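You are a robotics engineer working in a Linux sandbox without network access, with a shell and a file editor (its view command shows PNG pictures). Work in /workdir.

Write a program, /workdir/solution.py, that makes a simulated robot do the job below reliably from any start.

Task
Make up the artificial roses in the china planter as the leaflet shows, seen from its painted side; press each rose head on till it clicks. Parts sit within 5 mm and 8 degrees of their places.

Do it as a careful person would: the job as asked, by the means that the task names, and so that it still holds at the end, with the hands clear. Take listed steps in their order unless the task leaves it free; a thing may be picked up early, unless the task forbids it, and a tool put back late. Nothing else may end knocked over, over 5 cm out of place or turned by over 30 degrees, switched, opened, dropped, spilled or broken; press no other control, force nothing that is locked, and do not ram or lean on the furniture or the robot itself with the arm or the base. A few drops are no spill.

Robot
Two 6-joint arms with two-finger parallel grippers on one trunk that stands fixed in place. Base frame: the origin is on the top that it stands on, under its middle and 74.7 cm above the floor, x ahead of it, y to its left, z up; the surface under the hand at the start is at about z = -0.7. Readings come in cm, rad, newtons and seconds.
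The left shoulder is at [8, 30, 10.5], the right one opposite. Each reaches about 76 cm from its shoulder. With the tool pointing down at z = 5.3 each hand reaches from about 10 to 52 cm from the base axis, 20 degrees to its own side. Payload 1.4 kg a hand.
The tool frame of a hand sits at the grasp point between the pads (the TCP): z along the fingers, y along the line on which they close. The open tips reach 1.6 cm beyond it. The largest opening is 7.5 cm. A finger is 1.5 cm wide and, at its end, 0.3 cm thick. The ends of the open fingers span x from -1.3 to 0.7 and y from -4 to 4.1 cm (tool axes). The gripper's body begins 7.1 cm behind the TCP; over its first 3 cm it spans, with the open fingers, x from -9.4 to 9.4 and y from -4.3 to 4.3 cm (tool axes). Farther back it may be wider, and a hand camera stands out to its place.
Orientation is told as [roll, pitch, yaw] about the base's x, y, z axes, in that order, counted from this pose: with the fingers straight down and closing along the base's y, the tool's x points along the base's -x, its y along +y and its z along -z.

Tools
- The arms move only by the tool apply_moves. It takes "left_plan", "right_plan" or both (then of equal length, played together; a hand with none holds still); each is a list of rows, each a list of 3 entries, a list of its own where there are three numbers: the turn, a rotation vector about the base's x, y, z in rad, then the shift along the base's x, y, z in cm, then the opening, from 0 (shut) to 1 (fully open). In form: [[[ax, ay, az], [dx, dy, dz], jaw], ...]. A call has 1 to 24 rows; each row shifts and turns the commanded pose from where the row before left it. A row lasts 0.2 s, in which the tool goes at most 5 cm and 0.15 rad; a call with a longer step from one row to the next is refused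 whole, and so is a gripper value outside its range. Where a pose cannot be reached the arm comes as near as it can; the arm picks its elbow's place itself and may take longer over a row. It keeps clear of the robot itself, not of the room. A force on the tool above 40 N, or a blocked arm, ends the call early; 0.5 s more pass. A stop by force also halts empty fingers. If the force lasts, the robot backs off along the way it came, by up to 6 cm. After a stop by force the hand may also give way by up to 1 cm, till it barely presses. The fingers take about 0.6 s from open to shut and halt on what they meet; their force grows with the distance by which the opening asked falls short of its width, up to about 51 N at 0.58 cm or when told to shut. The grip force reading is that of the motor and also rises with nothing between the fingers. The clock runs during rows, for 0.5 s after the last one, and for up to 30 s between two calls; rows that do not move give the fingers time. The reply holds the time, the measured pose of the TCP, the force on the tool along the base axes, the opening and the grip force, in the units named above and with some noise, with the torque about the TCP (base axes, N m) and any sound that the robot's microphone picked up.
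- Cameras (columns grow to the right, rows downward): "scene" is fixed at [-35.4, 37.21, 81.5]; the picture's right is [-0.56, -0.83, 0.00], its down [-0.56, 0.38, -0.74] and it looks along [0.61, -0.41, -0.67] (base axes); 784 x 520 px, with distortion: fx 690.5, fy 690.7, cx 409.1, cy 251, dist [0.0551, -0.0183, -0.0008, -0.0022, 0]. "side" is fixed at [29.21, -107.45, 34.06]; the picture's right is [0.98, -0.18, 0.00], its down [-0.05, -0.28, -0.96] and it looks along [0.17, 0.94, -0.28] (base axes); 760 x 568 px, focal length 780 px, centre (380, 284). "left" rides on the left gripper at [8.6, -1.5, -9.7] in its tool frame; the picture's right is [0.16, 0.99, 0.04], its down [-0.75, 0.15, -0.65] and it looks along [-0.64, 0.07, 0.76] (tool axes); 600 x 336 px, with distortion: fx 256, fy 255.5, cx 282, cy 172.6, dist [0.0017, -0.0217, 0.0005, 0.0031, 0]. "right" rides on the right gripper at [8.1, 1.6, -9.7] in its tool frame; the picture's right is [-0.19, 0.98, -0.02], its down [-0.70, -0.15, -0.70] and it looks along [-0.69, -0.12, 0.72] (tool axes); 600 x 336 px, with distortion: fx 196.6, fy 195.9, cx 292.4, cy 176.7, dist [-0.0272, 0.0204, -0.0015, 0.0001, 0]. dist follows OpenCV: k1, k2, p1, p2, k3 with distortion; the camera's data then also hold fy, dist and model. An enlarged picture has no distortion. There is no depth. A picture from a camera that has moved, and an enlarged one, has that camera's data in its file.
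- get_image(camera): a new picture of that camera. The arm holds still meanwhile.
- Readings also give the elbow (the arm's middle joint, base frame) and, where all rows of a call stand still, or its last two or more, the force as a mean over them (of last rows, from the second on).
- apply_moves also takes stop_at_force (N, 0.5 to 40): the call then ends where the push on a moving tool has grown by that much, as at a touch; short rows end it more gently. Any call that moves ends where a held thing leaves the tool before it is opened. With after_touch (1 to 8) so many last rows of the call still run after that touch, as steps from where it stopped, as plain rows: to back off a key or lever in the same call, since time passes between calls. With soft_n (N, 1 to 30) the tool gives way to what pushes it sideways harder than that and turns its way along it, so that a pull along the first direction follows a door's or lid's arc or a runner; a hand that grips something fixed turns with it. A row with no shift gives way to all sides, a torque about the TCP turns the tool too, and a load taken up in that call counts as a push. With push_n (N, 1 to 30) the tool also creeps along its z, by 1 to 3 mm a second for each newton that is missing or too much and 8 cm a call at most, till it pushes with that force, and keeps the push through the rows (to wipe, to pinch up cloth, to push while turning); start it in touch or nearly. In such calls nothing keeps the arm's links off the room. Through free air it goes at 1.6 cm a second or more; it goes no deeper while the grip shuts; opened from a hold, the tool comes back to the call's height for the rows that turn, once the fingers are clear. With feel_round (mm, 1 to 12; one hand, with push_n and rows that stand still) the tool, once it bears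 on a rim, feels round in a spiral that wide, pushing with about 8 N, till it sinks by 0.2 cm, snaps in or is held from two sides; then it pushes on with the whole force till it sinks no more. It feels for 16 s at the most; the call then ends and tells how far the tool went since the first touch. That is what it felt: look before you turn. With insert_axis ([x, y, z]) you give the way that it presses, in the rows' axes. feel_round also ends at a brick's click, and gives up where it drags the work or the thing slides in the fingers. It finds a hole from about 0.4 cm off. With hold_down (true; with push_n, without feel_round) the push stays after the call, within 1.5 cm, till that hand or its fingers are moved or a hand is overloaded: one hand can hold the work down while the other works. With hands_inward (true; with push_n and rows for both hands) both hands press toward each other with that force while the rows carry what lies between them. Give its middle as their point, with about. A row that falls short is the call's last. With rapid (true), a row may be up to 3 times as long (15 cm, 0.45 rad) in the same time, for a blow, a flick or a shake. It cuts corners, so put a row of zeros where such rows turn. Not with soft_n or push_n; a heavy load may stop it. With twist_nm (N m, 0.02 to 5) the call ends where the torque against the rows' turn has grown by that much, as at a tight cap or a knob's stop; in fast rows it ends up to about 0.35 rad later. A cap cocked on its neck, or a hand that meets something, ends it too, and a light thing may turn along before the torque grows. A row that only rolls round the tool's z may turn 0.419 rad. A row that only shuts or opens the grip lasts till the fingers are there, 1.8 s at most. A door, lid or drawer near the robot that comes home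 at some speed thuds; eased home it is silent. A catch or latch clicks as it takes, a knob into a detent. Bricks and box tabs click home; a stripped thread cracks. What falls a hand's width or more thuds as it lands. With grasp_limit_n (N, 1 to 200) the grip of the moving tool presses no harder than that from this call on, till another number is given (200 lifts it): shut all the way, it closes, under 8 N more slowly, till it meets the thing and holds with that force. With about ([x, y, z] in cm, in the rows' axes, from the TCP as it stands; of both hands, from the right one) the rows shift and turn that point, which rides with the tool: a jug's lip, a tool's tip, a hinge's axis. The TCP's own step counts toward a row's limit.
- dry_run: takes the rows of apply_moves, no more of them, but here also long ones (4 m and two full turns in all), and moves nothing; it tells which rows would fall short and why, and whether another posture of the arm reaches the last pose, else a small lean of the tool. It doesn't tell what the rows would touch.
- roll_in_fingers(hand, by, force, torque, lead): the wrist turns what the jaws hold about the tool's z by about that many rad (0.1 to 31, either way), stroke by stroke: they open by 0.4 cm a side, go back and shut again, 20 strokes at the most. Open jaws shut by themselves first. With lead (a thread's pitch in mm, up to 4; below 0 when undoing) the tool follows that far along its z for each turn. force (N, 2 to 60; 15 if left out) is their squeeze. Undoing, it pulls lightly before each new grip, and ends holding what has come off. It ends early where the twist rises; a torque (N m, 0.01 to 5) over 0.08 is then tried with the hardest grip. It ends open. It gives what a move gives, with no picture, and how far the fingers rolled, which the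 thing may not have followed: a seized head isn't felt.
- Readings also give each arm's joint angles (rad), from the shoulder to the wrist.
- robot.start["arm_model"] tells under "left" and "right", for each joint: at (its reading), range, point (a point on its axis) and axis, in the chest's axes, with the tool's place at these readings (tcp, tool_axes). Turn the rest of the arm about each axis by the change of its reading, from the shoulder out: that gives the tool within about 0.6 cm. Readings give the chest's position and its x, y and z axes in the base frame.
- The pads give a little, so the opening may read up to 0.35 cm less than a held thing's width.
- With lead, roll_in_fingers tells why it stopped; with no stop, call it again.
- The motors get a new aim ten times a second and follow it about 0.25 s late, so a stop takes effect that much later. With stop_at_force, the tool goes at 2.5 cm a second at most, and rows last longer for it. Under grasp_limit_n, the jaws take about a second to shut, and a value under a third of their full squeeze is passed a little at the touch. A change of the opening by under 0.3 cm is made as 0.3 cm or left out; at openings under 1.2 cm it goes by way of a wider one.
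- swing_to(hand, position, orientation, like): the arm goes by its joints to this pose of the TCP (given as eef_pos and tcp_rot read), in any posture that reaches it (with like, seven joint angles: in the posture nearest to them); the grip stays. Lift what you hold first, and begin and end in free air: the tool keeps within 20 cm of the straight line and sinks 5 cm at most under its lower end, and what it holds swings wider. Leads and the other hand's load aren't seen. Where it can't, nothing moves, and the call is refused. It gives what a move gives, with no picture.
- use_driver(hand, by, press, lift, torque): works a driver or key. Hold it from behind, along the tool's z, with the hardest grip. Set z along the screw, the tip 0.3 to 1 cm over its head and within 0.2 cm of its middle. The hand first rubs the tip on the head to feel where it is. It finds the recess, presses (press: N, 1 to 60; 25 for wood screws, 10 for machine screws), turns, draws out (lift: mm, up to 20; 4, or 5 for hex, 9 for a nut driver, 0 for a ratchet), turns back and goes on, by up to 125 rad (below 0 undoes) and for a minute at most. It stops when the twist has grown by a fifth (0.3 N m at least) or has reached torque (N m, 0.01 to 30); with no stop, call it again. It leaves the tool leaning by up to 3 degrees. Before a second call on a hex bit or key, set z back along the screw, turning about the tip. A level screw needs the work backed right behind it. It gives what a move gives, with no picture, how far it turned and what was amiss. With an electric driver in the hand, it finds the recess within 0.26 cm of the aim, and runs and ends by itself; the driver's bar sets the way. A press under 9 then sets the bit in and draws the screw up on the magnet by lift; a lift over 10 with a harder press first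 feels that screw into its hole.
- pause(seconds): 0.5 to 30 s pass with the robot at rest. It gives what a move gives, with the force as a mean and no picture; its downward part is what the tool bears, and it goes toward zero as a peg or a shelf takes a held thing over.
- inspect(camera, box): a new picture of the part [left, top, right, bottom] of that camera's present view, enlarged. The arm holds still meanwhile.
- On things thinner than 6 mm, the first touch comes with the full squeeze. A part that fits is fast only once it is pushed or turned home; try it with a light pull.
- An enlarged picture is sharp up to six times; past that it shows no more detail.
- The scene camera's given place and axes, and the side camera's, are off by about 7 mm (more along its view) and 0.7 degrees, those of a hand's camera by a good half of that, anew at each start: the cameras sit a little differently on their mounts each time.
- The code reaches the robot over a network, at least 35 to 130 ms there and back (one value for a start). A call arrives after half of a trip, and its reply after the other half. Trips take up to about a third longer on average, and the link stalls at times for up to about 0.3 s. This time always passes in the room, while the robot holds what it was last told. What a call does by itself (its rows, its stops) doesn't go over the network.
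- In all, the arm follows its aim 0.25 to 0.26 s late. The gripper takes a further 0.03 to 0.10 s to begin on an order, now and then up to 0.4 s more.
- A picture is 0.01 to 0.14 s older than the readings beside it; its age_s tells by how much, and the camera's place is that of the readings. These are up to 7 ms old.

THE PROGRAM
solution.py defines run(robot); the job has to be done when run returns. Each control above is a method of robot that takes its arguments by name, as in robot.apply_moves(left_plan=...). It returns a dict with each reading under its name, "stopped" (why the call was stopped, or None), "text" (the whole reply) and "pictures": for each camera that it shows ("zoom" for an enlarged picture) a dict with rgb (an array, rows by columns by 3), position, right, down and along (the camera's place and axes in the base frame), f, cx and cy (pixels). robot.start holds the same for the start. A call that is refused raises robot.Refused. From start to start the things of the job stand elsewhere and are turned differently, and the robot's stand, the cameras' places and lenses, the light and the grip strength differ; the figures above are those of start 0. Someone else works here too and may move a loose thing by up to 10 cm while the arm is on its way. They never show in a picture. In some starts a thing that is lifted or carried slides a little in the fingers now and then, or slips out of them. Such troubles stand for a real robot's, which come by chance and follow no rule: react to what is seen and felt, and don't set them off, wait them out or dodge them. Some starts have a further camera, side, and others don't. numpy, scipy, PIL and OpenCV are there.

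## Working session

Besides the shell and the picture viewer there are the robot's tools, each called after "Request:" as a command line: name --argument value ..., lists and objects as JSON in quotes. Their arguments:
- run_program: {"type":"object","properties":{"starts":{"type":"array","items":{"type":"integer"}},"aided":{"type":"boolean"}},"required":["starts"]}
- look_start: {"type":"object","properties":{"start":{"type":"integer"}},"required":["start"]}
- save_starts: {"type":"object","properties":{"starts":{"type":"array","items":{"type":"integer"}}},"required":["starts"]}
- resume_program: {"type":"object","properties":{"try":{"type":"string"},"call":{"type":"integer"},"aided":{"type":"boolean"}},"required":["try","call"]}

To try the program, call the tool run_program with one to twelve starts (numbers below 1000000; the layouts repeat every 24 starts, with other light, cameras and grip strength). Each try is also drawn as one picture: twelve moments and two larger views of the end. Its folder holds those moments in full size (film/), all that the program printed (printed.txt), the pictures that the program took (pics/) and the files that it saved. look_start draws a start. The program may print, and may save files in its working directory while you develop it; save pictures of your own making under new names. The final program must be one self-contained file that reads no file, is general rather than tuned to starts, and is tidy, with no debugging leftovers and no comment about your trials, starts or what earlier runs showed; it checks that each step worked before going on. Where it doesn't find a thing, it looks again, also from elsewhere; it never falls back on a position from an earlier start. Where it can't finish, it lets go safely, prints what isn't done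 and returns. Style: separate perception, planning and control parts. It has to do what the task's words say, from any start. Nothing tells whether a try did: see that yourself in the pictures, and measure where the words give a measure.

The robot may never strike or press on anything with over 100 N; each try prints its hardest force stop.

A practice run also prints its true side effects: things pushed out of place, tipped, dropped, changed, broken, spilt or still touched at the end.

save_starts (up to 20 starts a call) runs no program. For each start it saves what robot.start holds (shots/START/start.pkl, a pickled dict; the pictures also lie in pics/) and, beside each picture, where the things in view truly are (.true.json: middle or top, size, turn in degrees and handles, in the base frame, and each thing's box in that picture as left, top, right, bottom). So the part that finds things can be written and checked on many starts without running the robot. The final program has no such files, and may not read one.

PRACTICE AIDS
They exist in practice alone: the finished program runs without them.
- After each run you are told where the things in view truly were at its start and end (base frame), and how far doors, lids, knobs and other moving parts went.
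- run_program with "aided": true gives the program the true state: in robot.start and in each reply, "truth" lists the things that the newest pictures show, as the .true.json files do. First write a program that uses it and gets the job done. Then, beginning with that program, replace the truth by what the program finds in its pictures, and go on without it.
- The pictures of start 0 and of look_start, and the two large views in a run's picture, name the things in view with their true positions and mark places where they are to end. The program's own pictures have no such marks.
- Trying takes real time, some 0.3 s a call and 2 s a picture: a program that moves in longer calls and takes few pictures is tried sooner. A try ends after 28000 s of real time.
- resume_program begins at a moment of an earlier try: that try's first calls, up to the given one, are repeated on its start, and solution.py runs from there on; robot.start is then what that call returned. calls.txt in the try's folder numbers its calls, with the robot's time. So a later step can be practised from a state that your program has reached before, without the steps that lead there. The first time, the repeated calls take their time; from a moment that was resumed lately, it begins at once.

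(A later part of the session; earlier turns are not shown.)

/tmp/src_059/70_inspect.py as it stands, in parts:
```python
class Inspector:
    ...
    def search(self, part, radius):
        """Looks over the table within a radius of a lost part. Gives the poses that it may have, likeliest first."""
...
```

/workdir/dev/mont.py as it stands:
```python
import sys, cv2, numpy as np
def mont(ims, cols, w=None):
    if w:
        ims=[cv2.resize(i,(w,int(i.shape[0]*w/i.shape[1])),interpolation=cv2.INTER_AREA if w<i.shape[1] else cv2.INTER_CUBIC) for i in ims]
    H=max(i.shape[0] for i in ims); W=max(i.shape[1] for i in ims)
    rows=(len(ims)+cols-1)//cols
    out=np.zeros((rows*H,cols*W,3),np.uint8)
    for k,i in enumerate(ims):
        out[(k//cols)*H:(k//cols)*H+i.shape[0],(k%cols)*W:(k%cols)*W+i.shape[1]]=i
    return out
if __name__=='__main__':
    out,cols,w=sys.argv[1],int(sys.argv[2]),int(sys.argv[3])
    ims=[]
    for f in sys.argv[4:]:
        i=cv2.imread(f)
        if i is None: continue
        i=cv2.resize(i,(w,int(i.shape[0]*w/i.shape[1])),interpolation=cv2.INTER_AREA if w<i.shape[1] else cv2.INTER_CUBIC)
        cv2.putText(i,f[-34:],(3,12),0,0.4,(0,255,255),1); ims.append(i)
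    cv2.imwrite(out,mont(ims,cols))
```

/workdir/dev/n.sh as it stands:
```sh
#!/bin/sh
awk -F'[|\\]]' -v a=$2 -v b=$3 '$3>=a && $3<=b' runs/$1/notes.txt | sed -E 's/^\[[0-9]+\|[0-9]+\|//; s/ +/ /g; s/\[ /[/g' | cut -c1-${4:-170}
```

View /workdir/runs/059_start241/film.png

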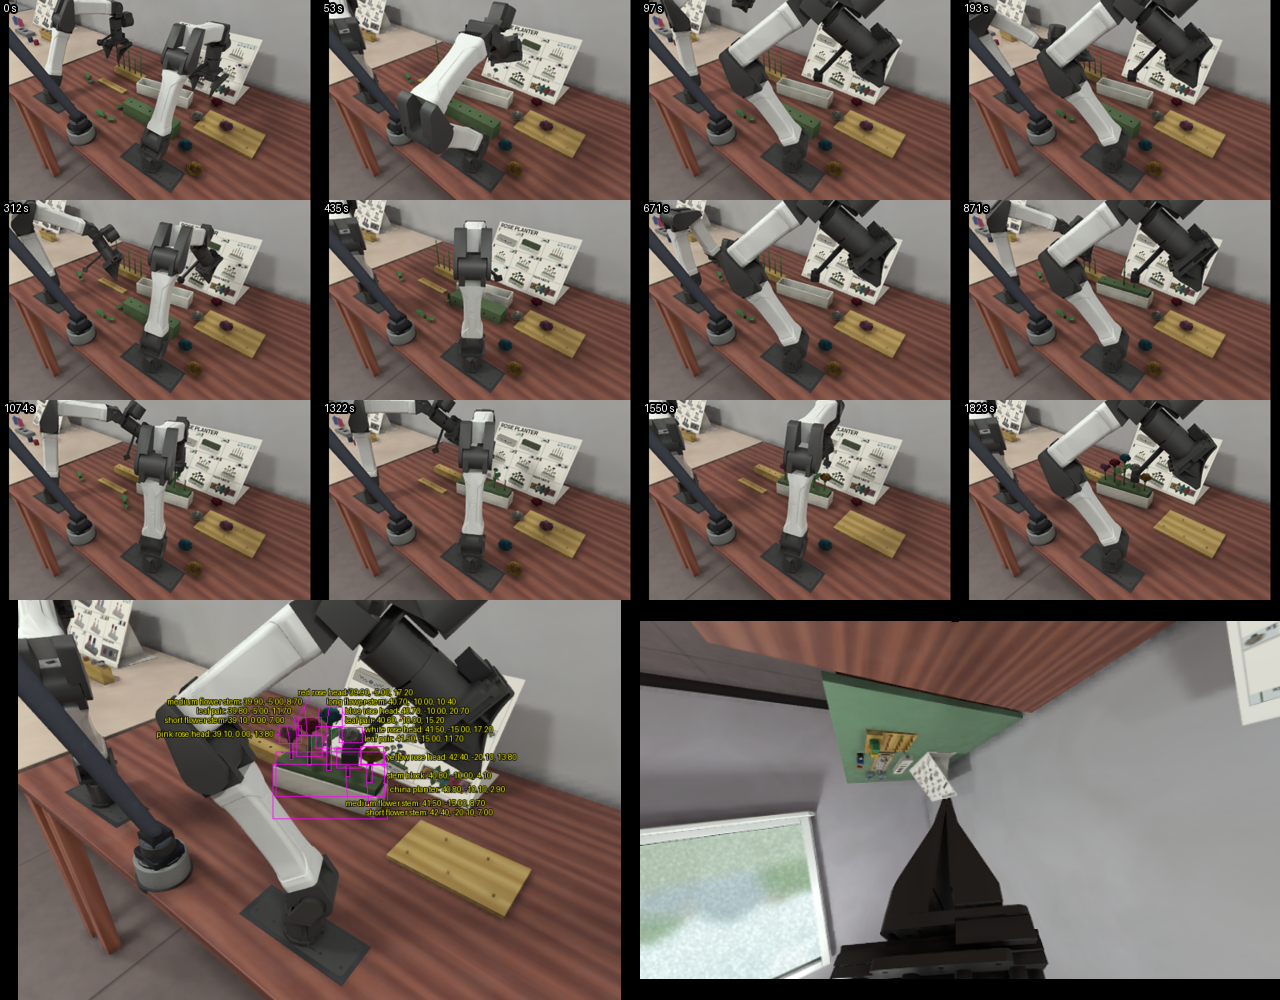

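```bash
cd /workdir && dev/n.sh 059_start241 875 1000 170
```

```text
879] place pink rose 1.18 0.88 [38.63 0.01 12.43] [0.01 0.01 1. ]
879] check pink rose offset 0.19 high -0.02 twist 0.0 True
879] take white rose -0.93 right tilt 0.6 [-0.27 0.07 2.62] [35.73 -30.75 0.41] None
883] place white rose 1.28 0.82 [35.72 -30.83 0.31] [-0.01 0. 1. ]
883] confirm [0.04 -0.09 0.09]
887] grip [-0.02 -0.41 0.07] 3.68 [-1.5 -0.3 2.7] 16.0
889] carry -0.73 [0.3 0.14 1.53 0.97 -0.34 -0.55]
893] joint 1 [0.86 0.89 0.87 0.84] [0.8, 0.78] rel [0.25 -0.1 2.44] tilt [-0.05 0.04] [-0.01 -0. ] twist 0.0 slip [-0.13 0.09 0.11] cross 0.99
897] joint 0 [0.92 0.71 0.85 0.85] [0.87, 0.78] rel [-0.01 0.02 0.33] tilt [0.01 -0. ] [-0.01 -0. ] twist 0.0 slip [0.06 0.02 -0.05] cross 0.99
897] enter [-0.01 0.03] -0.33
898] enter [-0.01 -0.16] 0.47
900] straight [0.06 -0.05 0. ] 0.74 [0.6 0.2 -2. ]
901] press 4.0 0.83 0.2 [0.5 0. 3. ] 
902] press 7.5 1.17 0.33 [-0.6 0.8 6.3] 
903] press 11.0 1.29 0.39 [0.7 0. 11.6] 
904] press 14.5 1.34 0.35 [2.2 0.1 14.7] 
905] press 18.0 1.46 0.23 [-0.3 -0.8 18.5] 
906] press 21.5 1.7 0.1 [1.5 0.6 20.9] 
907] press 25.0 2.04 0.15 [2.2 0.1 23.1] 
909] TROUBLE the white rose did not click
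913] carry -0.55 [0.28 0.17 1.49 1.01 -0.39 -0.56]
918] joint 1 [0.77 0.82 0.83 0.8 ] [0.85, 0.62] rel [-0.11 -0.34 2.05] tilt [-0.01 0.03] [-0. 0.01] twist 0.0 slip [-0.06 -0.05 0.03] cross 0.99
925] joint 0 [0.89 0.67 0.81 0.87] [0.95, 0.6] rel [-0.05 0.08 0.46] tilt [0.02 -0.01] [0. 0.01] twist 0.0 slip [0. 0. -0.03] cross 0.99
928] enter [-0.01 -0.03] -0.18
929] enter [-0.12 0.03] 0.38
930] straight [0. 0.07 -0. ] 0.64 [1. 1.1 1.4]
931] press 4.0 0.77 0.02 [0.8 0.1 3.2] 
932] press 7.5 1.14 0.26 [-0.5 0.5 5.2] 
933] press 11.0 1.31 0.46 [1.9 0.3 11.1] 
934] press 14.5 1.38 0.33 [0.6 0.5 13. ] 
935] press 18.0 1.48 0.28 [1.5 0. 17.8] 
936] press 21.5 1.61 0.21 [0.3 0.9 19.4] 
937] press 25.0 2.07 0.19 [1.6 0.7 21.6] 
939] TROUBLE the white rose did not click
943] carry -0.59 [0.65 -0.3 2.55 0.42 -0.4 -0.51]
958] place white rose 1.12 0.83 [21.56 -11.19 0.34] [0.03 0. 1. ]
962] place planter 1.92 [0.67 0.95] 0.79 [40.38 -10.12 0.56] [0. -0. 1.]
962] take white rose -0.97 right tilt 0.6 [-0.07 0.27 2.62] [21.56 -11.19 0.34] None
965] place white rose 1.49 0.85 [21.5 -11.2 0.33] [0.03 0. 1. ]
965] confirm [0.05 -0. -0.03]
970] grip [-0.09 0.07 0.01] 3.71 [0.1 -0.9 0.5] 15.3
972] carry -0.73 [0.3 0.14 1.53 0.98 -0.34 -0.55]
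977] joint 1 [0.86 0.92 0.82 0.69] [0.8, 0.71] rel [0.07 0.05 2.65] tilt [-0.02 -0.02] [-0.01 -0. ] twist 0.0 slip [-0.18 0.01 0.02] cross 1.0
981] joint 0 [0.85 0.81 0.7 0.73] [0.88, 0.53] rel [-0.13 -0.01 0.3 ] tilt [0. 0.] [-0.01 -0. ] twist 0.0 slip [0.13 0.03 0.03] cross 1.0
982] enter [-0.04 -0.02] -0.27
983] enter [-0.04 -0.02] 0.39
984] straight [-0.03 -0.02 -0. ] 0.68 [0.7 0.7 1.5]
985] press 4.0 0.94 0.15 [1.3 1.1 1.9] 
986] !! apply_moves None snap
986] press 7.5 1.12 0.15 [0.9 0.7 8. ] snap
990] back [0.06 -0.03 0. ]
990] straight [-0.04 0.06 -0.01] 1.02 [-1.3 -0.1 -0.5]
995] place white rose 1.2 0.95 [41.09 -14.95 15.88] [0.01 0.01 1. ]
995] check white rose offset 0.23 high 0.0 twist 0.0 True
995] take red rose -0.92 right tilt 0.6 [-0.28 0. 2.62] [50.1 -32.96 0.38] None
999] place red rose 1.46 0.99 [50.04 -33.01 0.36] [0.02 -0.01 1. ]
999] confirm [0.06 -0.04 -0.02]
```

```bash
cd /workdir && dev/n.sh 059_start233 805 870 170; echo; dev/n.sh 059_start241 215 350 170
```

```text
806] place red rose 1.38 1.0 [33.42 -60.27 0.93] [0.05 0.02 1. ]
806] confirm [-0.11 0.07 0.1 ]
813] grip [-0.06 -0. -0.18] 3.92 [0.7 -0.9 0.7] 20.0
815] carry -0.68 [-0.04 0.1 1.7 0.8 -0.23 -0.34]
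820] joint 1 [0.8 0.54 0.75 0.89] [0.77, 0.56] rel [-0.38 -0.12 1.74] tilt [0.16 -0.01] [-0.01 0.01] twist 0.0 slip [0.35 0.2 -0.64] cross 0.92
825] joint 0 [0.67 0.8 0.89 0.78] [0.69, 0.48] rel [0.06 -0.01 0.39] tilt [-0.05 -0. ] [-0. 0.01] twist 0.0 slip [-0.04 -0. -0.02] cross 0.91
828] enter [-0.02 0.01] -0.23
829] enter [-0.03 0.03] 0.36
830] straight [-0.03 -0.04 0. ] 0.59 [1.6 0. 0.7]
831] press 4.0 0.85 0.4 [-0.8 -0.4 3.4] 
832] press 7.5 1.18 0.41 [-0.8 0.1 7.3] 
833] press 11.0 1.31 0.11 [-0.1 0.3 11.3] 
834] press 14.5 1.35 0.14 [-0.9 1.4 14.8] 
835] press 18.0 1.68 0.26 [-1. 0.2 18.1] 
836] press 21.5 2.14 0.45 [-1.3 0.3 22.3] 
838] TROUBLE the red rose did not click
842] carry -0.75 [-0.07 0.08 1.77 0.73 -0.38 -0.61]
849] joint 1 [0.88 0.85 0.78 0.86] [0.8, 0.62] rel [0.04 0.53 2.35] tilt [0.02 0.04] [0. -0.01] twist 0.0 slip [0.07 -0.04 -0.07] cross 0.95
855] joint 0 [0.85 0.88 0.86 0.81] [0.8, 0.58] rel [-0.03 0.06 0.39] tilt [-0.01 -0.01] [0.01 -0.01] twist 0.0 slip [0.01 -0. -0.03] cross 0.96
856] enter [0. 0.04] -0.38
857] enter [-0.05 0.02] 0.35
859] straight [0. 0.07 -0.01] 0.62 [1.6 -0.6 1. ]
860] press 4.0 0.96 0.43 [0.8 -0.9 3. ] 
861] !! apply_moves None snap
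861] press 7.5 1.16 0.08 [0.5 -0.5 8.3] snap
865] back [-0.04 -0.06 0. ]
866] straight [0.07 0.01 0.04] 1.07 [1.5 -0.2 -0.9]

223] leaf [0.67, 0.32, 0.27] [1.45]
223] leaf [0.62, 0.36, 0.31] [1.03]
223] leaf [0.62, 0.34, 0.33] [1.03]
227] place leaf 1.93 [0.9 0.95] 0.91 [26.45 36.58 0.25] [0. -0. 1.]
229] colours 0.09 ['yellow', 'white', 'blue', 'red', 'pink']
231] colours 0.09 ['yellow', 'white', 'blue', 'red', 'pink']
231] take block -1.06 right tilt 0.25 [0. 0. 5.89] [21.86 -16.33 0.38] None
236] place block 1.7 [0.97] 0.93 [21.87 -16.4 0.41] [-0.01 0. 1. ]
236] confirm [0.05 -0.02 -0.04]
241] grip [-0.11 0. -0.02] 5.26 [-0.5 -0.5 2.3] 32.8
243] carry -0.75 [0.51 0.54 1.33 1.22 -0.25 -1.21]
244] !! apply_moves stopped in row 5 (right hand): the held thing left the tool; the commanded pose is now the measured one None
246] TROUBLE the block slipped out of the fingers
255] place block 0.74 [0.2 0.85] 0.34 [33.43 -21.48 7.53] [-0.06 0.38 0.92]
277] block [0.81, 0.64, 0.64] [1.32, 1.09, 1.03]
277] block [0.87, 0.7, 0.69] [1.71, 1.37, 1.37]
281] place block 1.81 [0.97 0.8 ] 0.9 [27.34 -13.99 2.95] [1. 0.08 0. ]
285] place planter 2.03 [0.96 0.97] 0.92 [40.26 -10.12 0.26] [0. -0. 1.]
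285] take block -3.3 right tilt 1.57 [0. 2.26 3.13] [27.34 -13.99 2.95] [27.23 19.21 1.54]
288] place block 1.8 [0.92] 0.91 [27.31 -13.98 3.06] [1. 0.08 0. ]
288] confirm [-0.02 0.03 -0.1 ]
292] grip [-0.02 0.09 -0.1 ] 6.29 [-0.2 0. 0.3] 33.1
294] carry -1.09 [1.15 0.48 2.16 -0.61 -0.26 -1.65]
295] !! apply_moves stopped in row 9 (right hand): the held thing left the tool; the commanded pose is now the measured one None
297] TROUBLE the block slipped out of the fingers
306] place block 0.63 [0.32 0.75] 0.04 [26.25 2.61 13.7 ] [0.98 0.08 0.15]
329] block [0.81, 0.65, 0.63] [1.22, 0.97, 0.98]
329] block [0.87, 0.71, 0.69] [1.58, 1.21, 1.21]
333] place block 1.83 [0.97 0.98] 0.94 [28.18 -7.31 3.58] [0.99 0.08 -0.09]
337] place planter 1.56 [0.92 0.91] 0.75 [40.39 -10.09 0.4 ] [-0. -0. 1.]
337] take block -5.32 left tilt 1.57 [-2.06 2.27 3.15] [28.18 -7.31 3.58] [42.33 40.82 1.55]
342] place block 1.69 [0.94] 1.0 [28.37 -7.29 3.68] [0.99 0.08 -0.09]
342] confirm [-0.02 0.18 -0.12]
347] grip [-0.04 0.06 -0.1 ] 6.27 [-0.2 -0.7 1.4] 32.6
349] carry -1.16 [0.03 0.07 2.75 -0.8 -0.21 1.31]
```

```bash
cd /workdir && cat dev/show.py | head -50; R=3 python3 dev/show.py 059_start241:897,925,981
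```

```text
exec(open('dev/L.py').read())
def crop(v,P,r,size=330):
    c=v.project(P[None])[0]; k=size/(2*r*v.pixels_per_cm(P)); M=np.array([[k,0,size/2-k*c[0]],[0,k,size/2-k*c[1]]])
    w=View(dict(rgb=cv2.warpAffine(v.rgb,M,(size,size),flags=cv2.INTER_CUBIC),f=v.f*k,cx=k*v.centre[0]+M[0,2]+.5,cy=k*v.centre[1]+M[1,2]+.5),v.camera,v.hand,v.balls,v.wedges)
    w.rgb=np.uint8(255*(w.rgb/255.)**.7); return w
def show(run,calls,r=None,size=330):
    ims=[]
    for c,n,get in snaps(run):
        if c not in calls or n not in('fit','fit_joint'): continue
        a=get(); I=a[0]; n=='fit_joint' and a[1].hold(a[2].part); [getattr(I,n)(*a[1:]) for _ in range(int(os.environ.get('N',1)))]
        parts,views,P=([a[1]],a[2],a[1].middle) if n=='fit' else ([a[2].part,a[2].base],a[3],a[2].part.foot+.5*UP)
        for v in views:
            w=crop(v,P,r or (2.2 if n!='fit' else length(parts[0].extent()-P).max()+2.5),size); im=w.rgb.copy(); w.centre=w.centre+DRIFT.get(v.camera.tobytes(),0)*w.pixels_per_cm(P)
            for p,col in zip(parts,((255,0,255),(255,255,0))):
                Q=p.at(p.shape.edges(p.local(w.eye))[0]); Q=Q[w.shows(Q,0,I.station.wedges())]
                for u in w.project(Q): cv2.circle(im,tuple(int(k) for k in np.round(u*8)),8,col,-1,cv2.LINE_AA,3)
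                if p.kind=='rose': cv2.polylines(im,[cv2.convexHull(w.project(p.at(revolved(*PETALS))).astype(np.int32))],True,col,1)
            im=np.ascontiguousarray(im[::-1,::-1]) if w.camera[2,1]>0 else im
            cv2.putText(im,f'{c}{v.hand[0]}',(3,14),0,.5,(255,255,255),1); ims.append(im)
    return ims
if __name__=='__main__':
    ims=[]; r=float(os.environ.get('R',0)); size=int(os.environ.get('S',330))
    for arg in sys.argv[1:]:
        run,cs=arg.split(':'); ims+=show(run,[int(c) for c in cs.split(',')],r,size)
    save(ims,min(1320//size,len(ims)))
  joint 0 [0.92 0.71 0.85 0.85] [0.87, 0.78] rel [-0.01  0.02  0.33] tilt [ 0.01 -0.  ] [-0.01 -0.  ] twist 0.0 slip [ 0.06  0.02 -0.05] cross 0.99
  joint 0 [0.89 0.67 0.81 0.87] [0.95, 0.6] rel [-0.05  0.08  0.46] tilt [ 0.02 -0.01] [0.   0.01] twist 0.0 slip [ 0.    0.   -0.03] cross 0.99
  joint 0 [0.85 0.81 0.7  0.73] [0.88, 0.53] rel [-0.13 -0.01  0.3 ] tilt [0. 0.] [-0.01 -0.  ] twist 0.0 slip [0.13 0.03 0.03] cross 1.0
```

View /tmp/m.png

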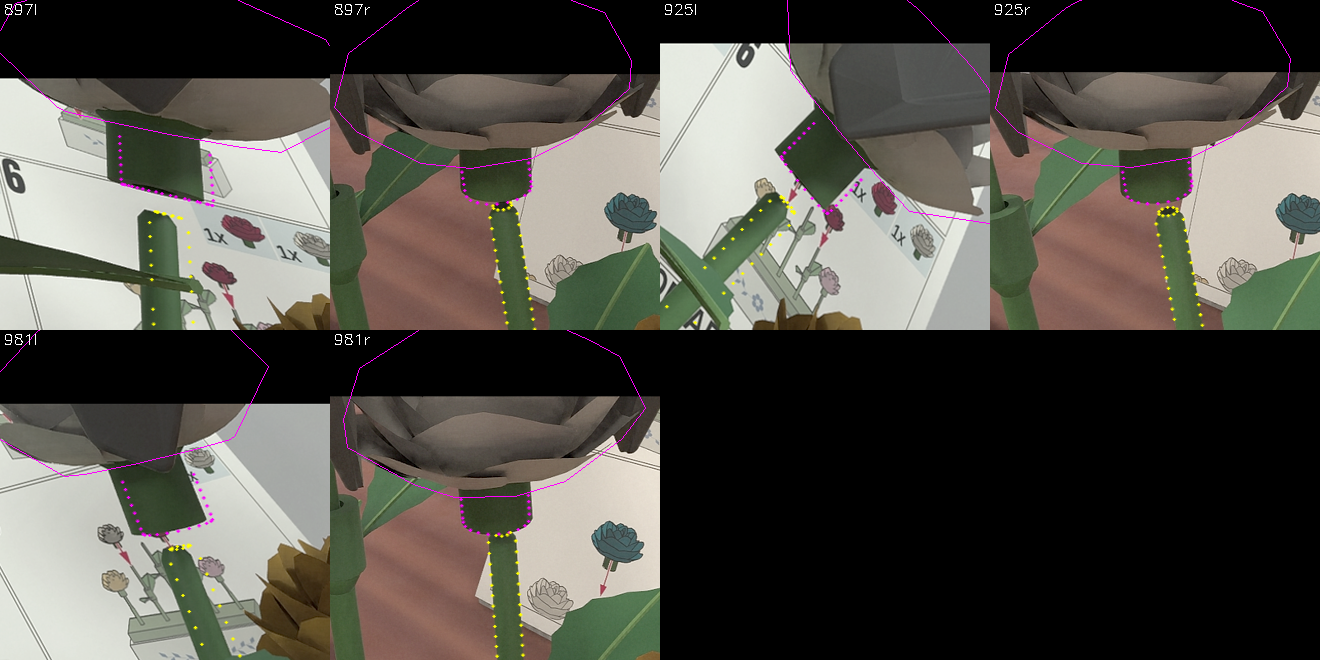

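```bash
cd /workdir && cat > /tmp/ps.py <<'E'
import glob,re,collections
C=collections.Counter()
for run in sorted(glob.glob('runs/05[4569]_start*')):
    seq=[];tilt=None
    for l in open(run+'/notes.txt'):
        m=re.search(r'take \w+ rose \S+ (\w+) tilt (\S+) (\[.*?\])',l)
        if m: tilt=m[1],m[2],m[3]
        m=re.search(r'\|(\d+)\]\s+press (\S+) (\S+) (\S+) \[.*\] ?(.*)',l)
        if m: seq.append((m[1],float(m[2]),float(m[3]),float(m[4]),'snap' in m[5]))
        elif seq and '!!' not in l:
            C[(seq[-1][1],seq[-1][4])]+=1
            if not seq[-1][4] or seq[-1][1]>15: print(run[5:],seq[0][0],tilt,seq[-1][4],' '.join(f'{s[2]}/{s[3]}' for s in seq))
            seq=[]
print(sorted(C.items()))
E
python3 /tmp/ps.py; grep -n "def presser" -A28 src/60_arm.py
```

```text
055_start198 814 ('left', '0.6', '[-0.14  0.24  2.7 ]') False 0.92/0.08 1.26/0.19 1.51/0.15 1.66/0.16 1.72/0.19 1.86/0.18 2.2/0.2
055_start198 881 ('left', '0.6', '[-0.14  0.24  2.7 ]') False 1.19/0.35 1.34/0.3 1.39/0.29 1.58/0.29 1.71/0.28 2.34/0.29
059_start233 831 ('right', '0.6', '[-0.27  0.07  2.75]') False 0.85/0.4 1.18/0.41 1.31/0.11 1.35/0.14 1.68/0.26 2.14/0.45
059_start241 901 ('right', '0.6', '[-0.27  0.07  2.62]') False 0.83/0.2 1.17/0.33 1.29/0.39 1.34/0.35 1.46/0.23 1.7/0.1 2.04/0.15
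059_start241 931 ('right', '0.6', '[-0.27  0.07  2.62]') False 0.77/0.02 1.14/0.26 1.31/0.46 1.38/0.33 1.48/0.28 1.61/0.21 2.07/0.19
059_start242 968 ('right', '0.6', '[-0.27  0.07  2.45]') True 0.72/0.2 1.08/0.34 1.2/0.11 1.26/0.19 1.46/0.16
[((4.0, True), 3), ((7.5, True), 145), ((11.0, True), 78), ((14.5, True), 2), ((18.0, True), 1), ((21.5, False), 2), ((25.0, False), 3)]
234:    def presser(self, point):
235-        """Gives a function that pushes a point of the tool straight down with a force, keeping it in line."""
236-        start, correction = self.motors.forward(self.read), np.zeros(6)
237-
238-        def push(force, **options):
239-            tool = shifted(start, UP * (self.motors.forward(self.read) - start)[2, 3])
240-            q = self.motors.solve(tool)[0]
241-            correction[:] = np.clip(correction + 0.6 * (q - self.read), -0.08, 0.08)
242-            torque = jacobian(self.motors.links(q), apply(tool, point))[2] * force / 100
243-            aims = self.rows_along([self.motors.solve(self.aim)[0], q + correction - torque / JOINT_STIFFNESS], 0.4)
244-            self.send(aims + aims[-1:], **options)
245-        return push
246-
247-    def set_opening(self, width, force=None, rows=3):
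248-        self.jaw = float(np.clip(width / FULL_OPENING, 0, 1))
249-        self.send([self.aim] * rows, **({"grasp_limit_n": float(force)} if force else {}))
250-
251-    def close_on(self, part):
252-        """Shuts the fingers on a part, and anew if they come to squeeze it far harder than they were asked to."""
253-        force = HANDLING[part.kind].force
254-        self.set_opening(0.0, force, 5)
255-        for _ in range(5):
256-            if self.squeeze > 3 * force and self.grips(part):
257-                self.set_opening(opening_for(part, RELEASE))
258-                self.set_opening(0.0, force, 5)
259-
260-    def photograph(self, points=None, margin=0.0):
261-        """An undistorted picture from the hand's camera, enlarged round the points if some are given."""
262-        lens = View(self.lens, self.pose @ self.mount)
```

```bash
cd /workdir && dev/n.sh 059_start239 575 720 175 | grep -v "sink\|enter"; echo; dev/n.sh 059_start238 745 790 170
```

```text
582] joint 0 [0.87 0.78 0.8 0.87] [0.69, 0.78] rel [0.12 0.18 0.44] tilt [-0. -0.02] [-0.01 0. ] twist -0.0 slip [-0.06 0.04 0.07] cross 0.95
586] joint 0 [0.85 0.83 0.78 0.87] [0.69, 0.78] rel [0.1 0.16 0.44] tilt [-0. -0.03] [-0.01 0. ] twist -0.01 slip [-0.03 0.01 0.03] cross 0.95
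590] joint 0 [0.85 0.82 0.85 0.9 ] [0.72, 0.78] rel [-0.1 -0.05 0.45] tilt [0. -0.04] [-0.01 -0. ] twist -0.01 slip [0.02 -0.01 -0.02] cross 0.95
595] MISS 0.01 0.21 [0.2 -1. 0.7]
601] joint 0 [0.87 0.82 0.83 0.85] [0.71, 0.76] rel [-0.02 0.09 0.39] tilt [-0. -0.05] [-0.01 -0. ] twist -0.01 slip [-0. 0.02 0.01] cross 0.95
607] MISS 0.22 0.3 [0.6 -1.4 1.1]
613] joint 0 [0.4 0.32 0.82 0.84] [0.23, 0.89] rel [0.14 0.1 0.51] tilt [-0.01 -0. ] [-0.01 0. ] twist -0.01 slip [0.01 0.08 0.08] cross 0.95
613] joint 1 [0.51 0.4 0.76 0.8 ] [0.41, 0.76] rel [0.29 0.45 -1.37] tilt [-0.03 -0.03] [-0.01 0.01] twist -0.01 slip [1.01 0.42 1.72] cross 0.95
620] joint 0 [0.53 0.26 0.88 0.89] [0.34, 0.94] rel [-0.06 -0.34 0.69] tilt [-0. -0.] [-0.01 0. ] twist 0.03 slip [0.04 -0.3 0.02] cross 0.96
620] joint 1 [0.86 0.21 0.88 0.82] [0.22, 0.78] rel [-0.69 -0.33 2.29] tilt [0.05 -0.04] [-0.01 0. ] twist 0.0 slip [-0.57 -0.41 -1.64] cross 0.96
622] joint 0 [0.54 0.28 0.34 0.89 0.81 0.89] [0.1, 0.75] rel [-0.07 -0.34 0.66] tilt [0.01 0.02] [-0. 0.] twist 0.03 slip [-0.01 -0.28 0.02] cross 0.98
622] joint 1 [0.5 0.23 0.25 0.86 0.78 0.9 ] [0.26, 0.75] rel [-0.53 -0.31 2.25] tilt [0.01 -0.06] [-0. 0.] twist 0.06 slip [-0.73 -0.35 -1.69] cross 0.98
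627] joint 0 [0.29 0.28 0.9 0.9 ] [0.16, 0.89] rel [0.04 -0. 0.36] tilt [0. -0.] [-0. -0.] twist 0.02 slip [-0.02 0.06 0.06] cross 0.96
627] joint 1 [0.45 0.6 0.85 0.84] [0.17, 1.0] rel [0.39 -0.24 -1.25] tilt [0. 0.05] [-0. -0.] twist 0.05 slip [0.44 0.04 1.58] cross 0.96
635] joint 0 [0.52 0.29 0.88 0.89] [0.16, 0.75] rel [-0.16 0.18 0.6 ] tilt [0.03 -0. ] [-0. -0.] twist 0.02 slip [0.35 0.06 0.06] cross 0.95
635] joint 1 [0.71 0.78 0.85 0.89] [0.18, 0.71] rel [0.32 -0.09 2.02] tilt [-0.01 0.01] [-0. -0.] twist -0.03 slip [-0.95 -0.11 -1.14] cross 0.95
639] MISS -0.17 0.3 [0.5 -1.7 2.8]
647] joint 0 [0.28 0.55 0.9 0.72] [0.15, 0.5] rel [0.32 -0.03 0.54] tilt [-0.02 0.03] [-0. -0.] twist -0.03 slip [-0.19 0.05 0.04] cross 0.95
647] joint 1 [0.28 0.6 0.85 0.9 ] [0.63, 0.95] rel [-0.02 -0.52 0.93] tilt [0.11 0.12] [-0. -0.] twist 0.01 slip [-0.4 -0.49 -0.32] cross 0.95
650] joint 0 [0.43 0.46 0.13 0.83 0.72 0.82] [0.17, 0.62] rel [0.28 0.29 0.41] tilt [-0.03 0.01] [-0. -0.] twist -0.01 slip [-0.17 0.3 0.03] cross 0.97
650] joint 1 [0.45 0.37 0.3 0.9 0.9 0.76] [0.25, 0.56] rel [0.66 0.29 -0.05] tilt [0.01 0.09] [-0. -0.01] twist 0.06 slip [-0.35 0.43 0.65] cross 0.97
657] joint 0 [0.36 0.51 0.88 0.9 ] [0.23, 0.51] rel [0.23 -0.31 0.53] tilt [0.01 -0.04] [-0. -0.01] twist -0.02 slip [-0.21 -0.22 0.05] cross 0.55
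657] joint 1 [0.71 0.5 0.79 0.9 ] [0.4, 0.9] rel [-1.9 0.19 0.98] tilt [0.27 -0.2 ] [-0. -0.] twist -0.05 slip [1.31 -0.43 -1.32] cross 0.54
657] TROUBLE the leaf has turned in the fingers
661] carry -0.95 [-0.96 0.02 2.05 0.31 -0.51 -0.5 ]
666] joint 1 [0.82 0.77 0.84 0.88] [0.5, 0.8] rel [-0.41 0.16 2.21] tilt [0.33 -0.1 ] [-0.01 -0. ] twist 0.2 slip [0.08 -0.01 -0.2 ] cross 0.92
666] TROUBLE the leaf has turned in the fingers
669] carry -0.61 [-0.88 -0.47 2.56 0.79 0.43 0.92]
685] place leaf 1.64 [0.92 0.94] 0.86 [13.85 14.39 -0.36] [-0. 0. 1.]
689] place leaf 1.83 [0.93 0.9 ] 0.86 [13.85 14.41 -0.35] [-0. -0. 1.]
693] place planter 1.91 [0.87 0.92] 0.62 [34.52 5.15 0.09] [0. 0. 1.]
693] take leaf -2.74 left tilt 0.6 [-0.47 0.2 1.94] [13.85 14.41 -0.35] None
696] place leaf 1.77 [0.9] 0.93 [13.97 14.12 -0.44] [-0.01 0. 1. ]
696] confirm [-0.15 0.19 0.22]
713] grip [0.09 0.05 -0.08] 1.08 [0.3 0.6 0. ] 3.3
715] carry -17.51 [-0.84 0.14 1.79 0.64 -0.15 -0.26]
720] joint 1 [0.79 0.88 0.86 0.92] [0.55, 0.83] rel [-0.18 0.12 2.95] tilt [-0.01 -0.01] [-0. -0.] twist -0.02 slip [-0.05 0.03 -0.07] cross 0.94

749] place pink rose 1.06 1.0 [42.26 -13.04 14.89] [0.05 -0.02 1. ]
749] check pink rose offset 0.06 high -0.17 twist 0.0 True
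749] take white rose -0.99 right tilt 0.6 [-0.27 0.07 2.62] [38.89 -38.84 -0.69] None
753] place white rose 1.42 0.97 [38.73 -38.85 -0.71] [0.01 -0.01 1. ]
753] confirm [0.13 -0.06 -0.05]
759] grip [-0.61 0.12 0.04] 6.4 [-6.5 2.9 5.9] 0.0
759] TROUBLE the fingers did not get to the white rose
768] place white rose 1.19 0.99 [39. -38.96 -0.72] [-0.02 -0. 1. ]
768] take white rose -1.1 right tilt 0.6 [-0.27 -0.07 2.62] [39. -38.96 -0.72] None
771] place white rose 1.25 0.81 [38.85 -38.95 -0.67] [-0.01 -0. 1. ]
771] confirm [0.07 0.04 -0.12]
777] grip [0.37 -0.14 0.09] 3.74 [-1. -0.1 0.9] 15.2
779] carry -0.83 [0.29 0.21 1.45 1.01 0.38 0.62]
784] joint 1 [0.86 0.89 0.8 0.83] [0.95, 0.75] rel [-0.1 -0.16 2.77] tilt [-0.01 -0. ] [-0.01 -0. ] twist 0.0 slip [-0.03 0.04 -0.01] cross 0.91
```

```bash
cd /workdir && dev/n.sh 059_start236 660 745 175 | grep -v "sink\|enter"
```

```text
661] place blue rose 1.27 0.99 [39.64 -29.7 11.13] [0.02 0.01 1. ]
661] check blue rose offset 0.08 high 0.04 twist 0.0 True
661] take red rose -0.68 right tilt 0.6 [-0.2 0.2 2.57] [40.54 -59.82 -0.26] None
666] place red rose 0.15 0.0 [40.37 -59.28 -0.36] [0.02 -0.02 1. ]
666] TROUBLE the red rose is not where it was
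672] place red rose 0.23 0.43 [42.85 -58.49 0.62] [0.01 -0.06 1. ]
691] red rose [0.76, 0.0, 0.0] [1.29]
691] red rose [0.84, 0.01, 0.0] [1.17]
691] red rose [0.87, 0.0, 0.0] [1.17]
695] place red rose 1.33 0.99 [45.83 -58.34 0.09] [0.03 0.02 1. ]
695] take red rose -0.8 right tilt 0.6 [-0.24 0.14 2.57] [45.83 -58.34 0.09] None
698] place red rose 1.41 0.99 [45.88 -58.35 0.12] [0.03 0.02 1. ]
698] confirm [-0.06 0.01 0. ]
702] grip [-0.05 0.03 -0. ] 3.66 [0.3 -0.7 1.9] 16.1
704] carry -0.65 [0.45 0.16 1.69 0.73 -0.26 -0.37]
709] joint 1 [0. 0.72 0.83 0.87] [0.81, 0.98] rel [0.61 -0.11 1.81] tilt [-0.32 -0.1 ] [-0. -0.01] twist 0.0 slip [0.61 -0.22 1.3 ] cross 0.92
711] joint 1 [0. 0.73 0.83 0.83 0.87 0.87] [0.91, 0.84] rel [0.47 0.1 1.86] tilt [-0.25 -0.22] [-0. -0.] twist 0.0 slip [0.53 0.02 1.27] cross 0.92
711] TROUBLE the red rose has turned in the fingers
714] carry -0.27 [1.07 0.13 2.06 0.64 -0.03 0.11]
730] place red rose 1.07 0.97 [21.06 -1.87 -0.49] [0.01 -0. 1. ]
734] place planter 1.95 [0.84 0.93] 0.87 [41.34 -19.54 -0.58] [-0. -0. 1.]
734] take red rose -0.78 right tilt 0.6 [-0.24 0.14 2.57] [21.06 -1.87 -0.49] None
737] place red rose 1.35 0.99 [20.99 -1.89 -0.6 ] [0.01 -0. 1. ]
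737] confirm [0.11 0.05 0.07]
741] grip [0.17 0.11 0.07] 3.6 [-0.6 -0.3 -0.5] 15.5
743] carry -0.57 [0.46 0.2 1.63 0.79 -0.25 -0.37]
```

```bash
cd /workdir && R=3.5 python3 dev/show.py 059_start239:601,613,647,666 >/dev/null; dev/n.sh 059_start239 713 790 175 | grep -v "sink\|enter"
```

```text
713] grip [0.09 0.05 -0.08] 1.08 [0.3 0.6 0. ] 3.3
715] carry -17.51 [-0.84 0.14 1.79 0.64 -0.15 -0.26]
720] joint 1 [0.79 0.88 0.86 0.92] [0.55, 0.83] rel [-0.18 0.12 2.95] tilt [-0.01 -0.01] [-0. -0.] twist -0.02 slip [-0.05 0.03 -0.07] cross 0.94
729] joint 0 [0.85 0.84 0.85 0.9 ] [0.67, 0.8] rel [0.06 -0.16 0.62] tilt [-0. 0.02] [-0. -0.] twist 0.0 slip [0. -0.01 -0.01] cross 0.93
734] joint 0 [0.85 0.82 0.85 0.9 ] [0.68, 0.81] rel [-0.01 0.04 0.45] tilt [0. 0.01] [-0. -0.] twist 0.01 slip [0. -0. -0.] cross 0.93
748] joint 0 [0.84 0.8 0.9 0.86] [0.68, 0.93] rel [0. 0.04 -5.21] tilt [0. 0.01] [-0. 0.] twist 0.01 slip [-0.01 0.02 0.02] cross 0.93
748] straight [-0.02 0.03 -0. ] 5.21 [0.6 -1.1 0.9]
753] place leaf 1.46 [0.91 0.88] 0.79 [33.98 0.69 9.65] [-0.02 0.01 1. ]
753] check leaf offset 0.23 high -0.09 twist -0.0 True
753] take leaf -4.21 left tilt 0.56 [-0.09 -0.47 2.2 ] [24.2 27.93 0.27] [14.55 8.85 -0.23]
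757] place leaf 1.93 [0.93] 0.89 [24.25 27.94 0.22] [-0.89 -0.09 0.45]
757] confirm [-0. 0.02 0.08]
761] grip [0.44 -0.11 0.12] 1.08 [-1.2 0.3 1.9] 2.9
763] carry -0.69 [-0.68 -0.11 2.52 0.55 0.53 -0.55]
777] place leaf 1.6 [0.85 0.87] 0.84 [14.59 8.5 0.18] [0.25 0.86 0.45]
777] take leaf -3.79 left tilt 0.7 [0.07 0.58 2.31] [14.59 8.5 0.18] [14.55 8.85 -0.23]
781] place leaf 1.79 [0.87] 0.91 [14.65 8.47 0.15] [0.24 0.86 0.45]
781] confirm [-0. -0.06 0.04]
785] grip [-0.02 0.06 -0.22] 1.06 [1. 0.4 0.6] 3.7
787] carry -1.01 [-0.92 -0.47 2.71 0.38 0.5 0.67]
```

View /tmp/m.png

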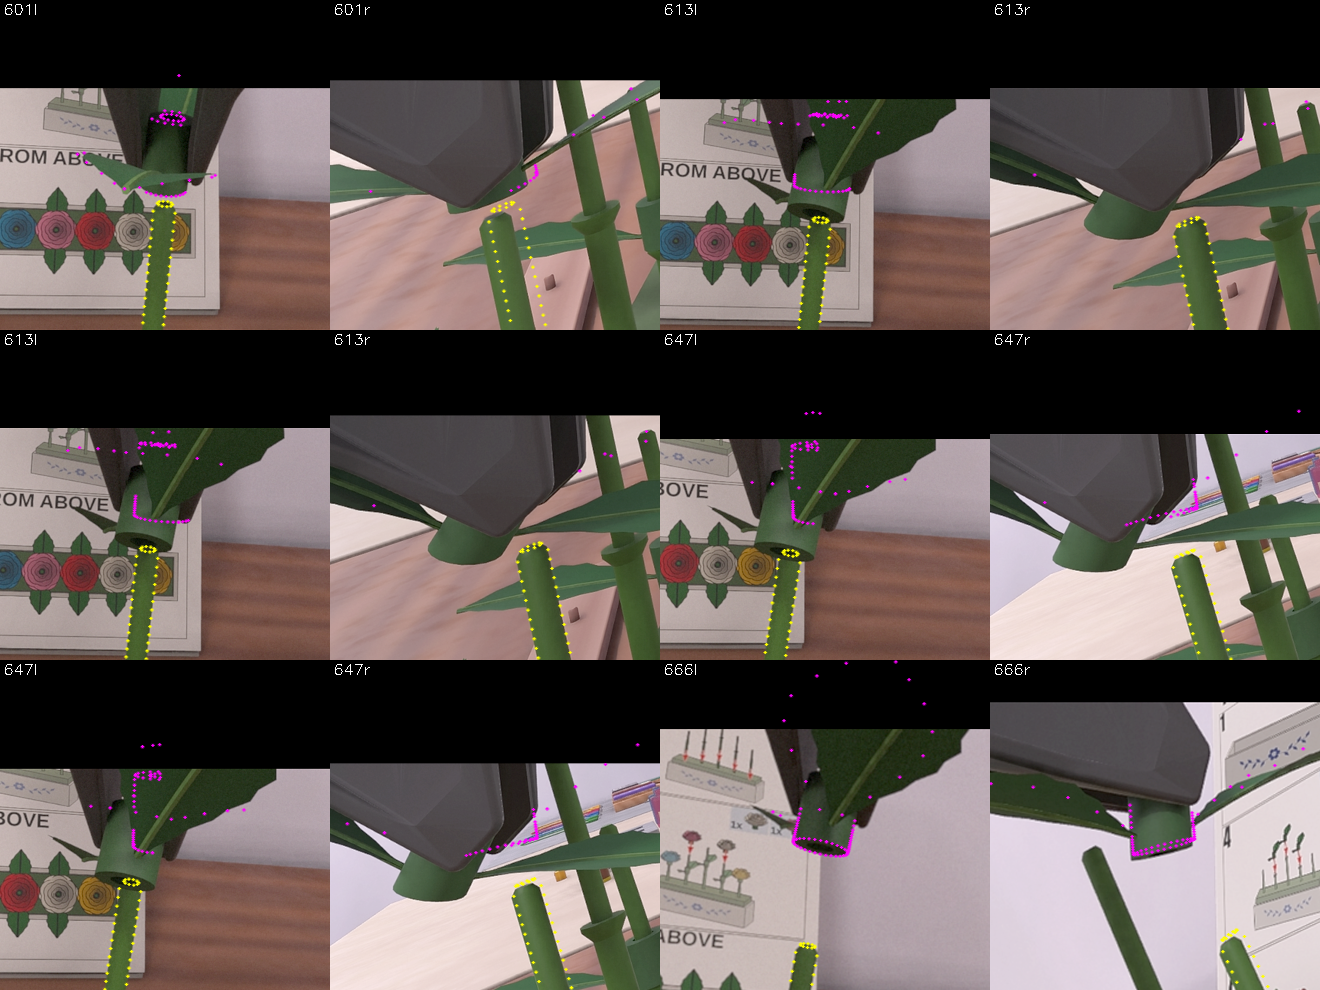

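```bash
cd /workdir && cat dev/L.py | head -40; cat dev/rosejoint.py; cat dev/hook.py | head -70; cat > /tmp/lowsup.py <<'E'
import glob,re,collections
n=0;low=collections.defaultdict(list)
for run in sorted(glob.glob('runs/05[69]_start*')):
    for l in open(run+'/notes.txt'):
        m=re.search(r'\|(\d+)\]\s+joint (\d) \[(.*?)\]',l)
        if m:
            s=[float(x) for x in m[3].split()]; n+=1
            h=len(s)//2
            if sorted(s[:h])[-2]<0.62: low[run[5:]].append(int(m[1]))
print(n,sum(len(set(v)) for v in low.values())); print({k:sorted(set(v)) for k,v in low.items()})
E
python3 /tmp/lowsup.py
```

```text
import sys,pickle,json,glob,os,time
sys.path.insert(0,'/workdir/dev'); os.chdir('/workdir')
from mont import mont
for _f in sorted(glob.glob('/workdir/src/*.py'))+['dev/hook.py']: exec(compile(open(_f).read(),_f,'exec'))
def note(*a): print(*[round(float(v),2) if isinstance(v,(float,np.floating)) else v for v in a])
def snaps(run,name=None):
    f=glob.glob(f"runs/{run}")[0]; return [(c,n,lambda d=d:_load(d,f)) for c,n,d in _records(f+"/snaps.pkl") if name in (None,n)]
def unpack(d):
    v=View.__new__(View); v.maps={}; v.__dict__.update(d); v.rgb=cv2.imdecode(d['rgb'],1); return v
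def loadlog(run):
    D=pickle.load(open(f'runs/{run}/log.pkl','rb')); D['views']=[unpack(d) for d in D['views']]
    D['close']=[(t,[unpack(d) for d in V]) for t,V in D.get('close',[])]
    S,size=D['sheet']; Lv=pose(rot_between(S[:3,2],sheet_pose(np.zeros(3),bearing(S[:3,2]))[:3,2])); D['sheet']=Lv@S,size
    for v in D['views']+[v for t,V in D['close'] for v in V]:
        v.camera=Lv@v.camera; v.balls=np.c_[apply(Lv,v.balls[:,:3]),v.balls[:,3]]; v.wedges=[np.c_[apply(Lv,w[:,:3]),w[:,3]] for w in v.wedges]
    return D
def save(ims,cols,f='/tmp/m.png'): cv2.imwrite(f,mont([np.ascontiguousarray(i[...,::-1]) for i in ims],cols))
def truth(s):
    th={}
    for f in glob.glob(f'shots/{s}/pics/*.true.json'):
        for t in json.load(open(f))['things']: th[(t['name'],tuple(t['centre']))]=t
    return list(th.values())
def draw(v,parts,col=(255,0,255),im=None):
    im=v.rgb.copy() if im is None else im
    for p in parts:
        P=p.at(p.shape.edges(apply(inverse(p.pose),v.eye)/p.scale)[0]); P=P[v.shows(P,0,p.wedges())]
        for u in v.project(P): cv2.circle(im,tuple(int(k) for k in np.round(u*8)),7,col,-1,cv2.LINE_AA,3)
        if p.kind=='rose': cv2.polylines(im,[cv2.convexHull(v.project(p.at(revolved(*PETALS))).astype(np.int32))],True,col,1)
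    return im
exec(open('dev/L.py').read())
N=[]
def note(*a): N.append(a)
if sys.argv[1]=='old':
    PETALS=((1.3, 1.1), (2.35, 2.0), (2.0, 2.9), (1.15, 3.5))
    for c in ROSE_COLOURS: SHAPES[c+' rose']=rose_shape(c)
out={}
for f in sorted(glob.glob('runs/05[56]*')):
  if '198' in f: continue
  for c,n,d in _records(f+'/snaps.pkl'):
    if n!='fit_joint' or c<520: continue
    I,arm,step,views,widen=_load(d,f)
    if step.part.kind!='rose' or not widen: continue
    I.fit_joint(arm,step,views,widen); a=N[-1]
    out[f[-3:],c]=np.r_[a[2].reshape(2,-1).min(1),a[3][0],a[5],a[7]]
pickle.dump(out,open(f'/tmp/rj{sys.argv[1]}.pkl','wb'))


import weakref, resource, pickle, time, io, traceback
np.set_printoptions(precision=2, suppress=True, linewidth=220)
_T0 = time.time(); TRUTH = []; _PICS = {}
def note(*a):
    print(f"[{time.time()-_T0:.0f}|{time.process_time():.0f}|{Spy.calls}]", *[round(float(v), 2) if isinstance(v, (float, np.floating)) else v for v in a], file=open("notes.txt", "a"))
DRIFT = {}
def note_drift(seen, drifts, pivot):
    for row in seen:
        for p, d in zip(row, drifts):
            if p: DRIFT[p.view.camera.tobytes()] = d
class Spy:
    calls = 0
    def __init__(s, r): s.r = r; s.start = r.start; s.Refused = r.Refused; s.eat("start", {}, r.start)
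    def eat(s, name, k, reply):
        with open("calls.pkl", "ab") as f: pickle.dump((Spy.calls, name, k, {a: b for a, b in reply.items() if a not in ("pictures", "text")}), f)
        reply.pop("truth", None)
        for p in (reply.get("pictures") or {}).values():
            if name == "inspect": p["rgb"] = np.ascontiguousarray(p["rgb"]); _PICS[id(p["rgb"])] = Spy.calls, weakref.finalize(p["rgb"], _PICS.pop, id(p["rgb"]), None)
        if reply.get("stopped") or reply.get("heard"): note("  !!", name, reply.get("stopped"), reply.get("heard"))
    def __getattr__(s, name):
        def call(**k):
            try: reply = getattr(s.r, name)(**k)
            except s.Refused as e: note("  !! REFUSED", name, k.get("hand"), str(e)[:150]); raise
            Spy.calls += 1; s.eat(name, k, reply); return reply
        return call
class _P(pickle.Pickler):
    def persistent_id(s, o):
        if isinstance(o, Spy): return ("robot", 0)
        if isinstance(o, type) and globals().get(o.__name__) is o: return ("class", o.__name__)
        if isinstance(o, Shape): return ("shape", next(n for n, x in SHAPES.items() if x is o))
        if isinstance(o, np.ndarray) and o.ndim == 3 and o.dtype == np.uint8: return ("pic", (_PICS[id(o)][0] if id(o) in _PICS else -1, o.shape))
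@functools.cache
def _files(folder):
    import glob
    files = sorted(glob.glob(folder + "/pics/*_zoom.png"), key=lambda f: int(f.split("/")[-1].split("_")[0]))
    calls = [r[0] for r in _records(folder + "/calls.pkl") if r[1] == "inspect"]
    return dict(zip(calls[::-1], files[::-1]))
def _load(data, folder, robot=None):
    class U(pickle.Unpickler):
        def persistent_load(s, p):
            if p[0] == "pic":
                im = cv2.imread(_files(folder)[p[1][0]]) if p[1][0] >= 0 else None
                return np.zeros(p[1][1], np.uint8) if im is None else np.ascontiguousarray(im[..., ::-1])
            return robot if p[0] == "robot" else globals()[p[1]] if p[0] == "class" else SHAPES[p[1]]
    import zlib
    return U(io.BytesIO(zlib.decompress(data))).load()
def _records(path):
    with open(path, "rb") as f:
        while True:
            try: yield pickle.load(f)
            except (EOFError, pickle.UnpicklingError): return
def _snap(cls, name):
    plain = getattr(cls, name)
    def wrapped(*a, **k):
        import zlib
        b = io.BytesIO(); _P(b).dump(a)
        with open("snaps.pkl", "ab") as f: pickle.dump((Spy.calls, name, zlib.compress(b.getvalue(), 1)), f)
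        return plain(*a, **k)
    setattr(cls, name, wrapped)
def true_part(t):
    n = t["name"].replace("china ", "").replace("stem block", "block").replace("flower ", "").replace(" pair", "").replace(" head", "")
    if n not in SHAPES: return None
    sh = SHAPES[n]; ext = np.ptp(sh.corners, axis=0)
    sc = t["size"][2] / (2 * sh.bulk[0]) if "stem" in n else max(t["size"][:2]) / {"planter": 26.5, "block": 25.1, "leaf": 11.1}.get(n, 4.7)
    R = rot_z(np.radians(t["yaw"] + 90 * (n == "leaf")))
    p = Part(n, pose(R, np.array(t["centre"]) - UP * t["size"][2] / 2), sc); p.t = t; return p
Arm.failures = []; Arm.adrift = False; Arm.__getattr__ = lambda s, n: s.grip if n == "first_grip" else object.__getattribute__(s, n)
RESUME = None
1001 71
{'056_start222': [832], '056_start224': [524, 529, 672, 677, 868], '056_start225': [648], '056_start226': [413, 438, 581, 650, 653, 700, 777], '056_start227': [373, 566, 612, 883], '056_start228': [338, 548, 700], '056_start229': [791, 800, 804, 929], '056_start231': [582, 794, 803], '056_start232': [651, 658], '059_start233': [417, 468, 518, 570, 639, 694, 722, 745, 820], '059_start234': [544, 589, 618, 677], '059_start235': [492], '059_start236': [487, 709, 747], '059_start237': [316, 386, 543], '059_start238': [341], '059_start239': [546, 613, 620, 622, 627, 635, 647, 650, 657, 836, 864], '059_start240': [325], '059_start241': [518, 563, 639, 795, 817], '059_start242': [541, 566], '059_start243': [413]}
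```

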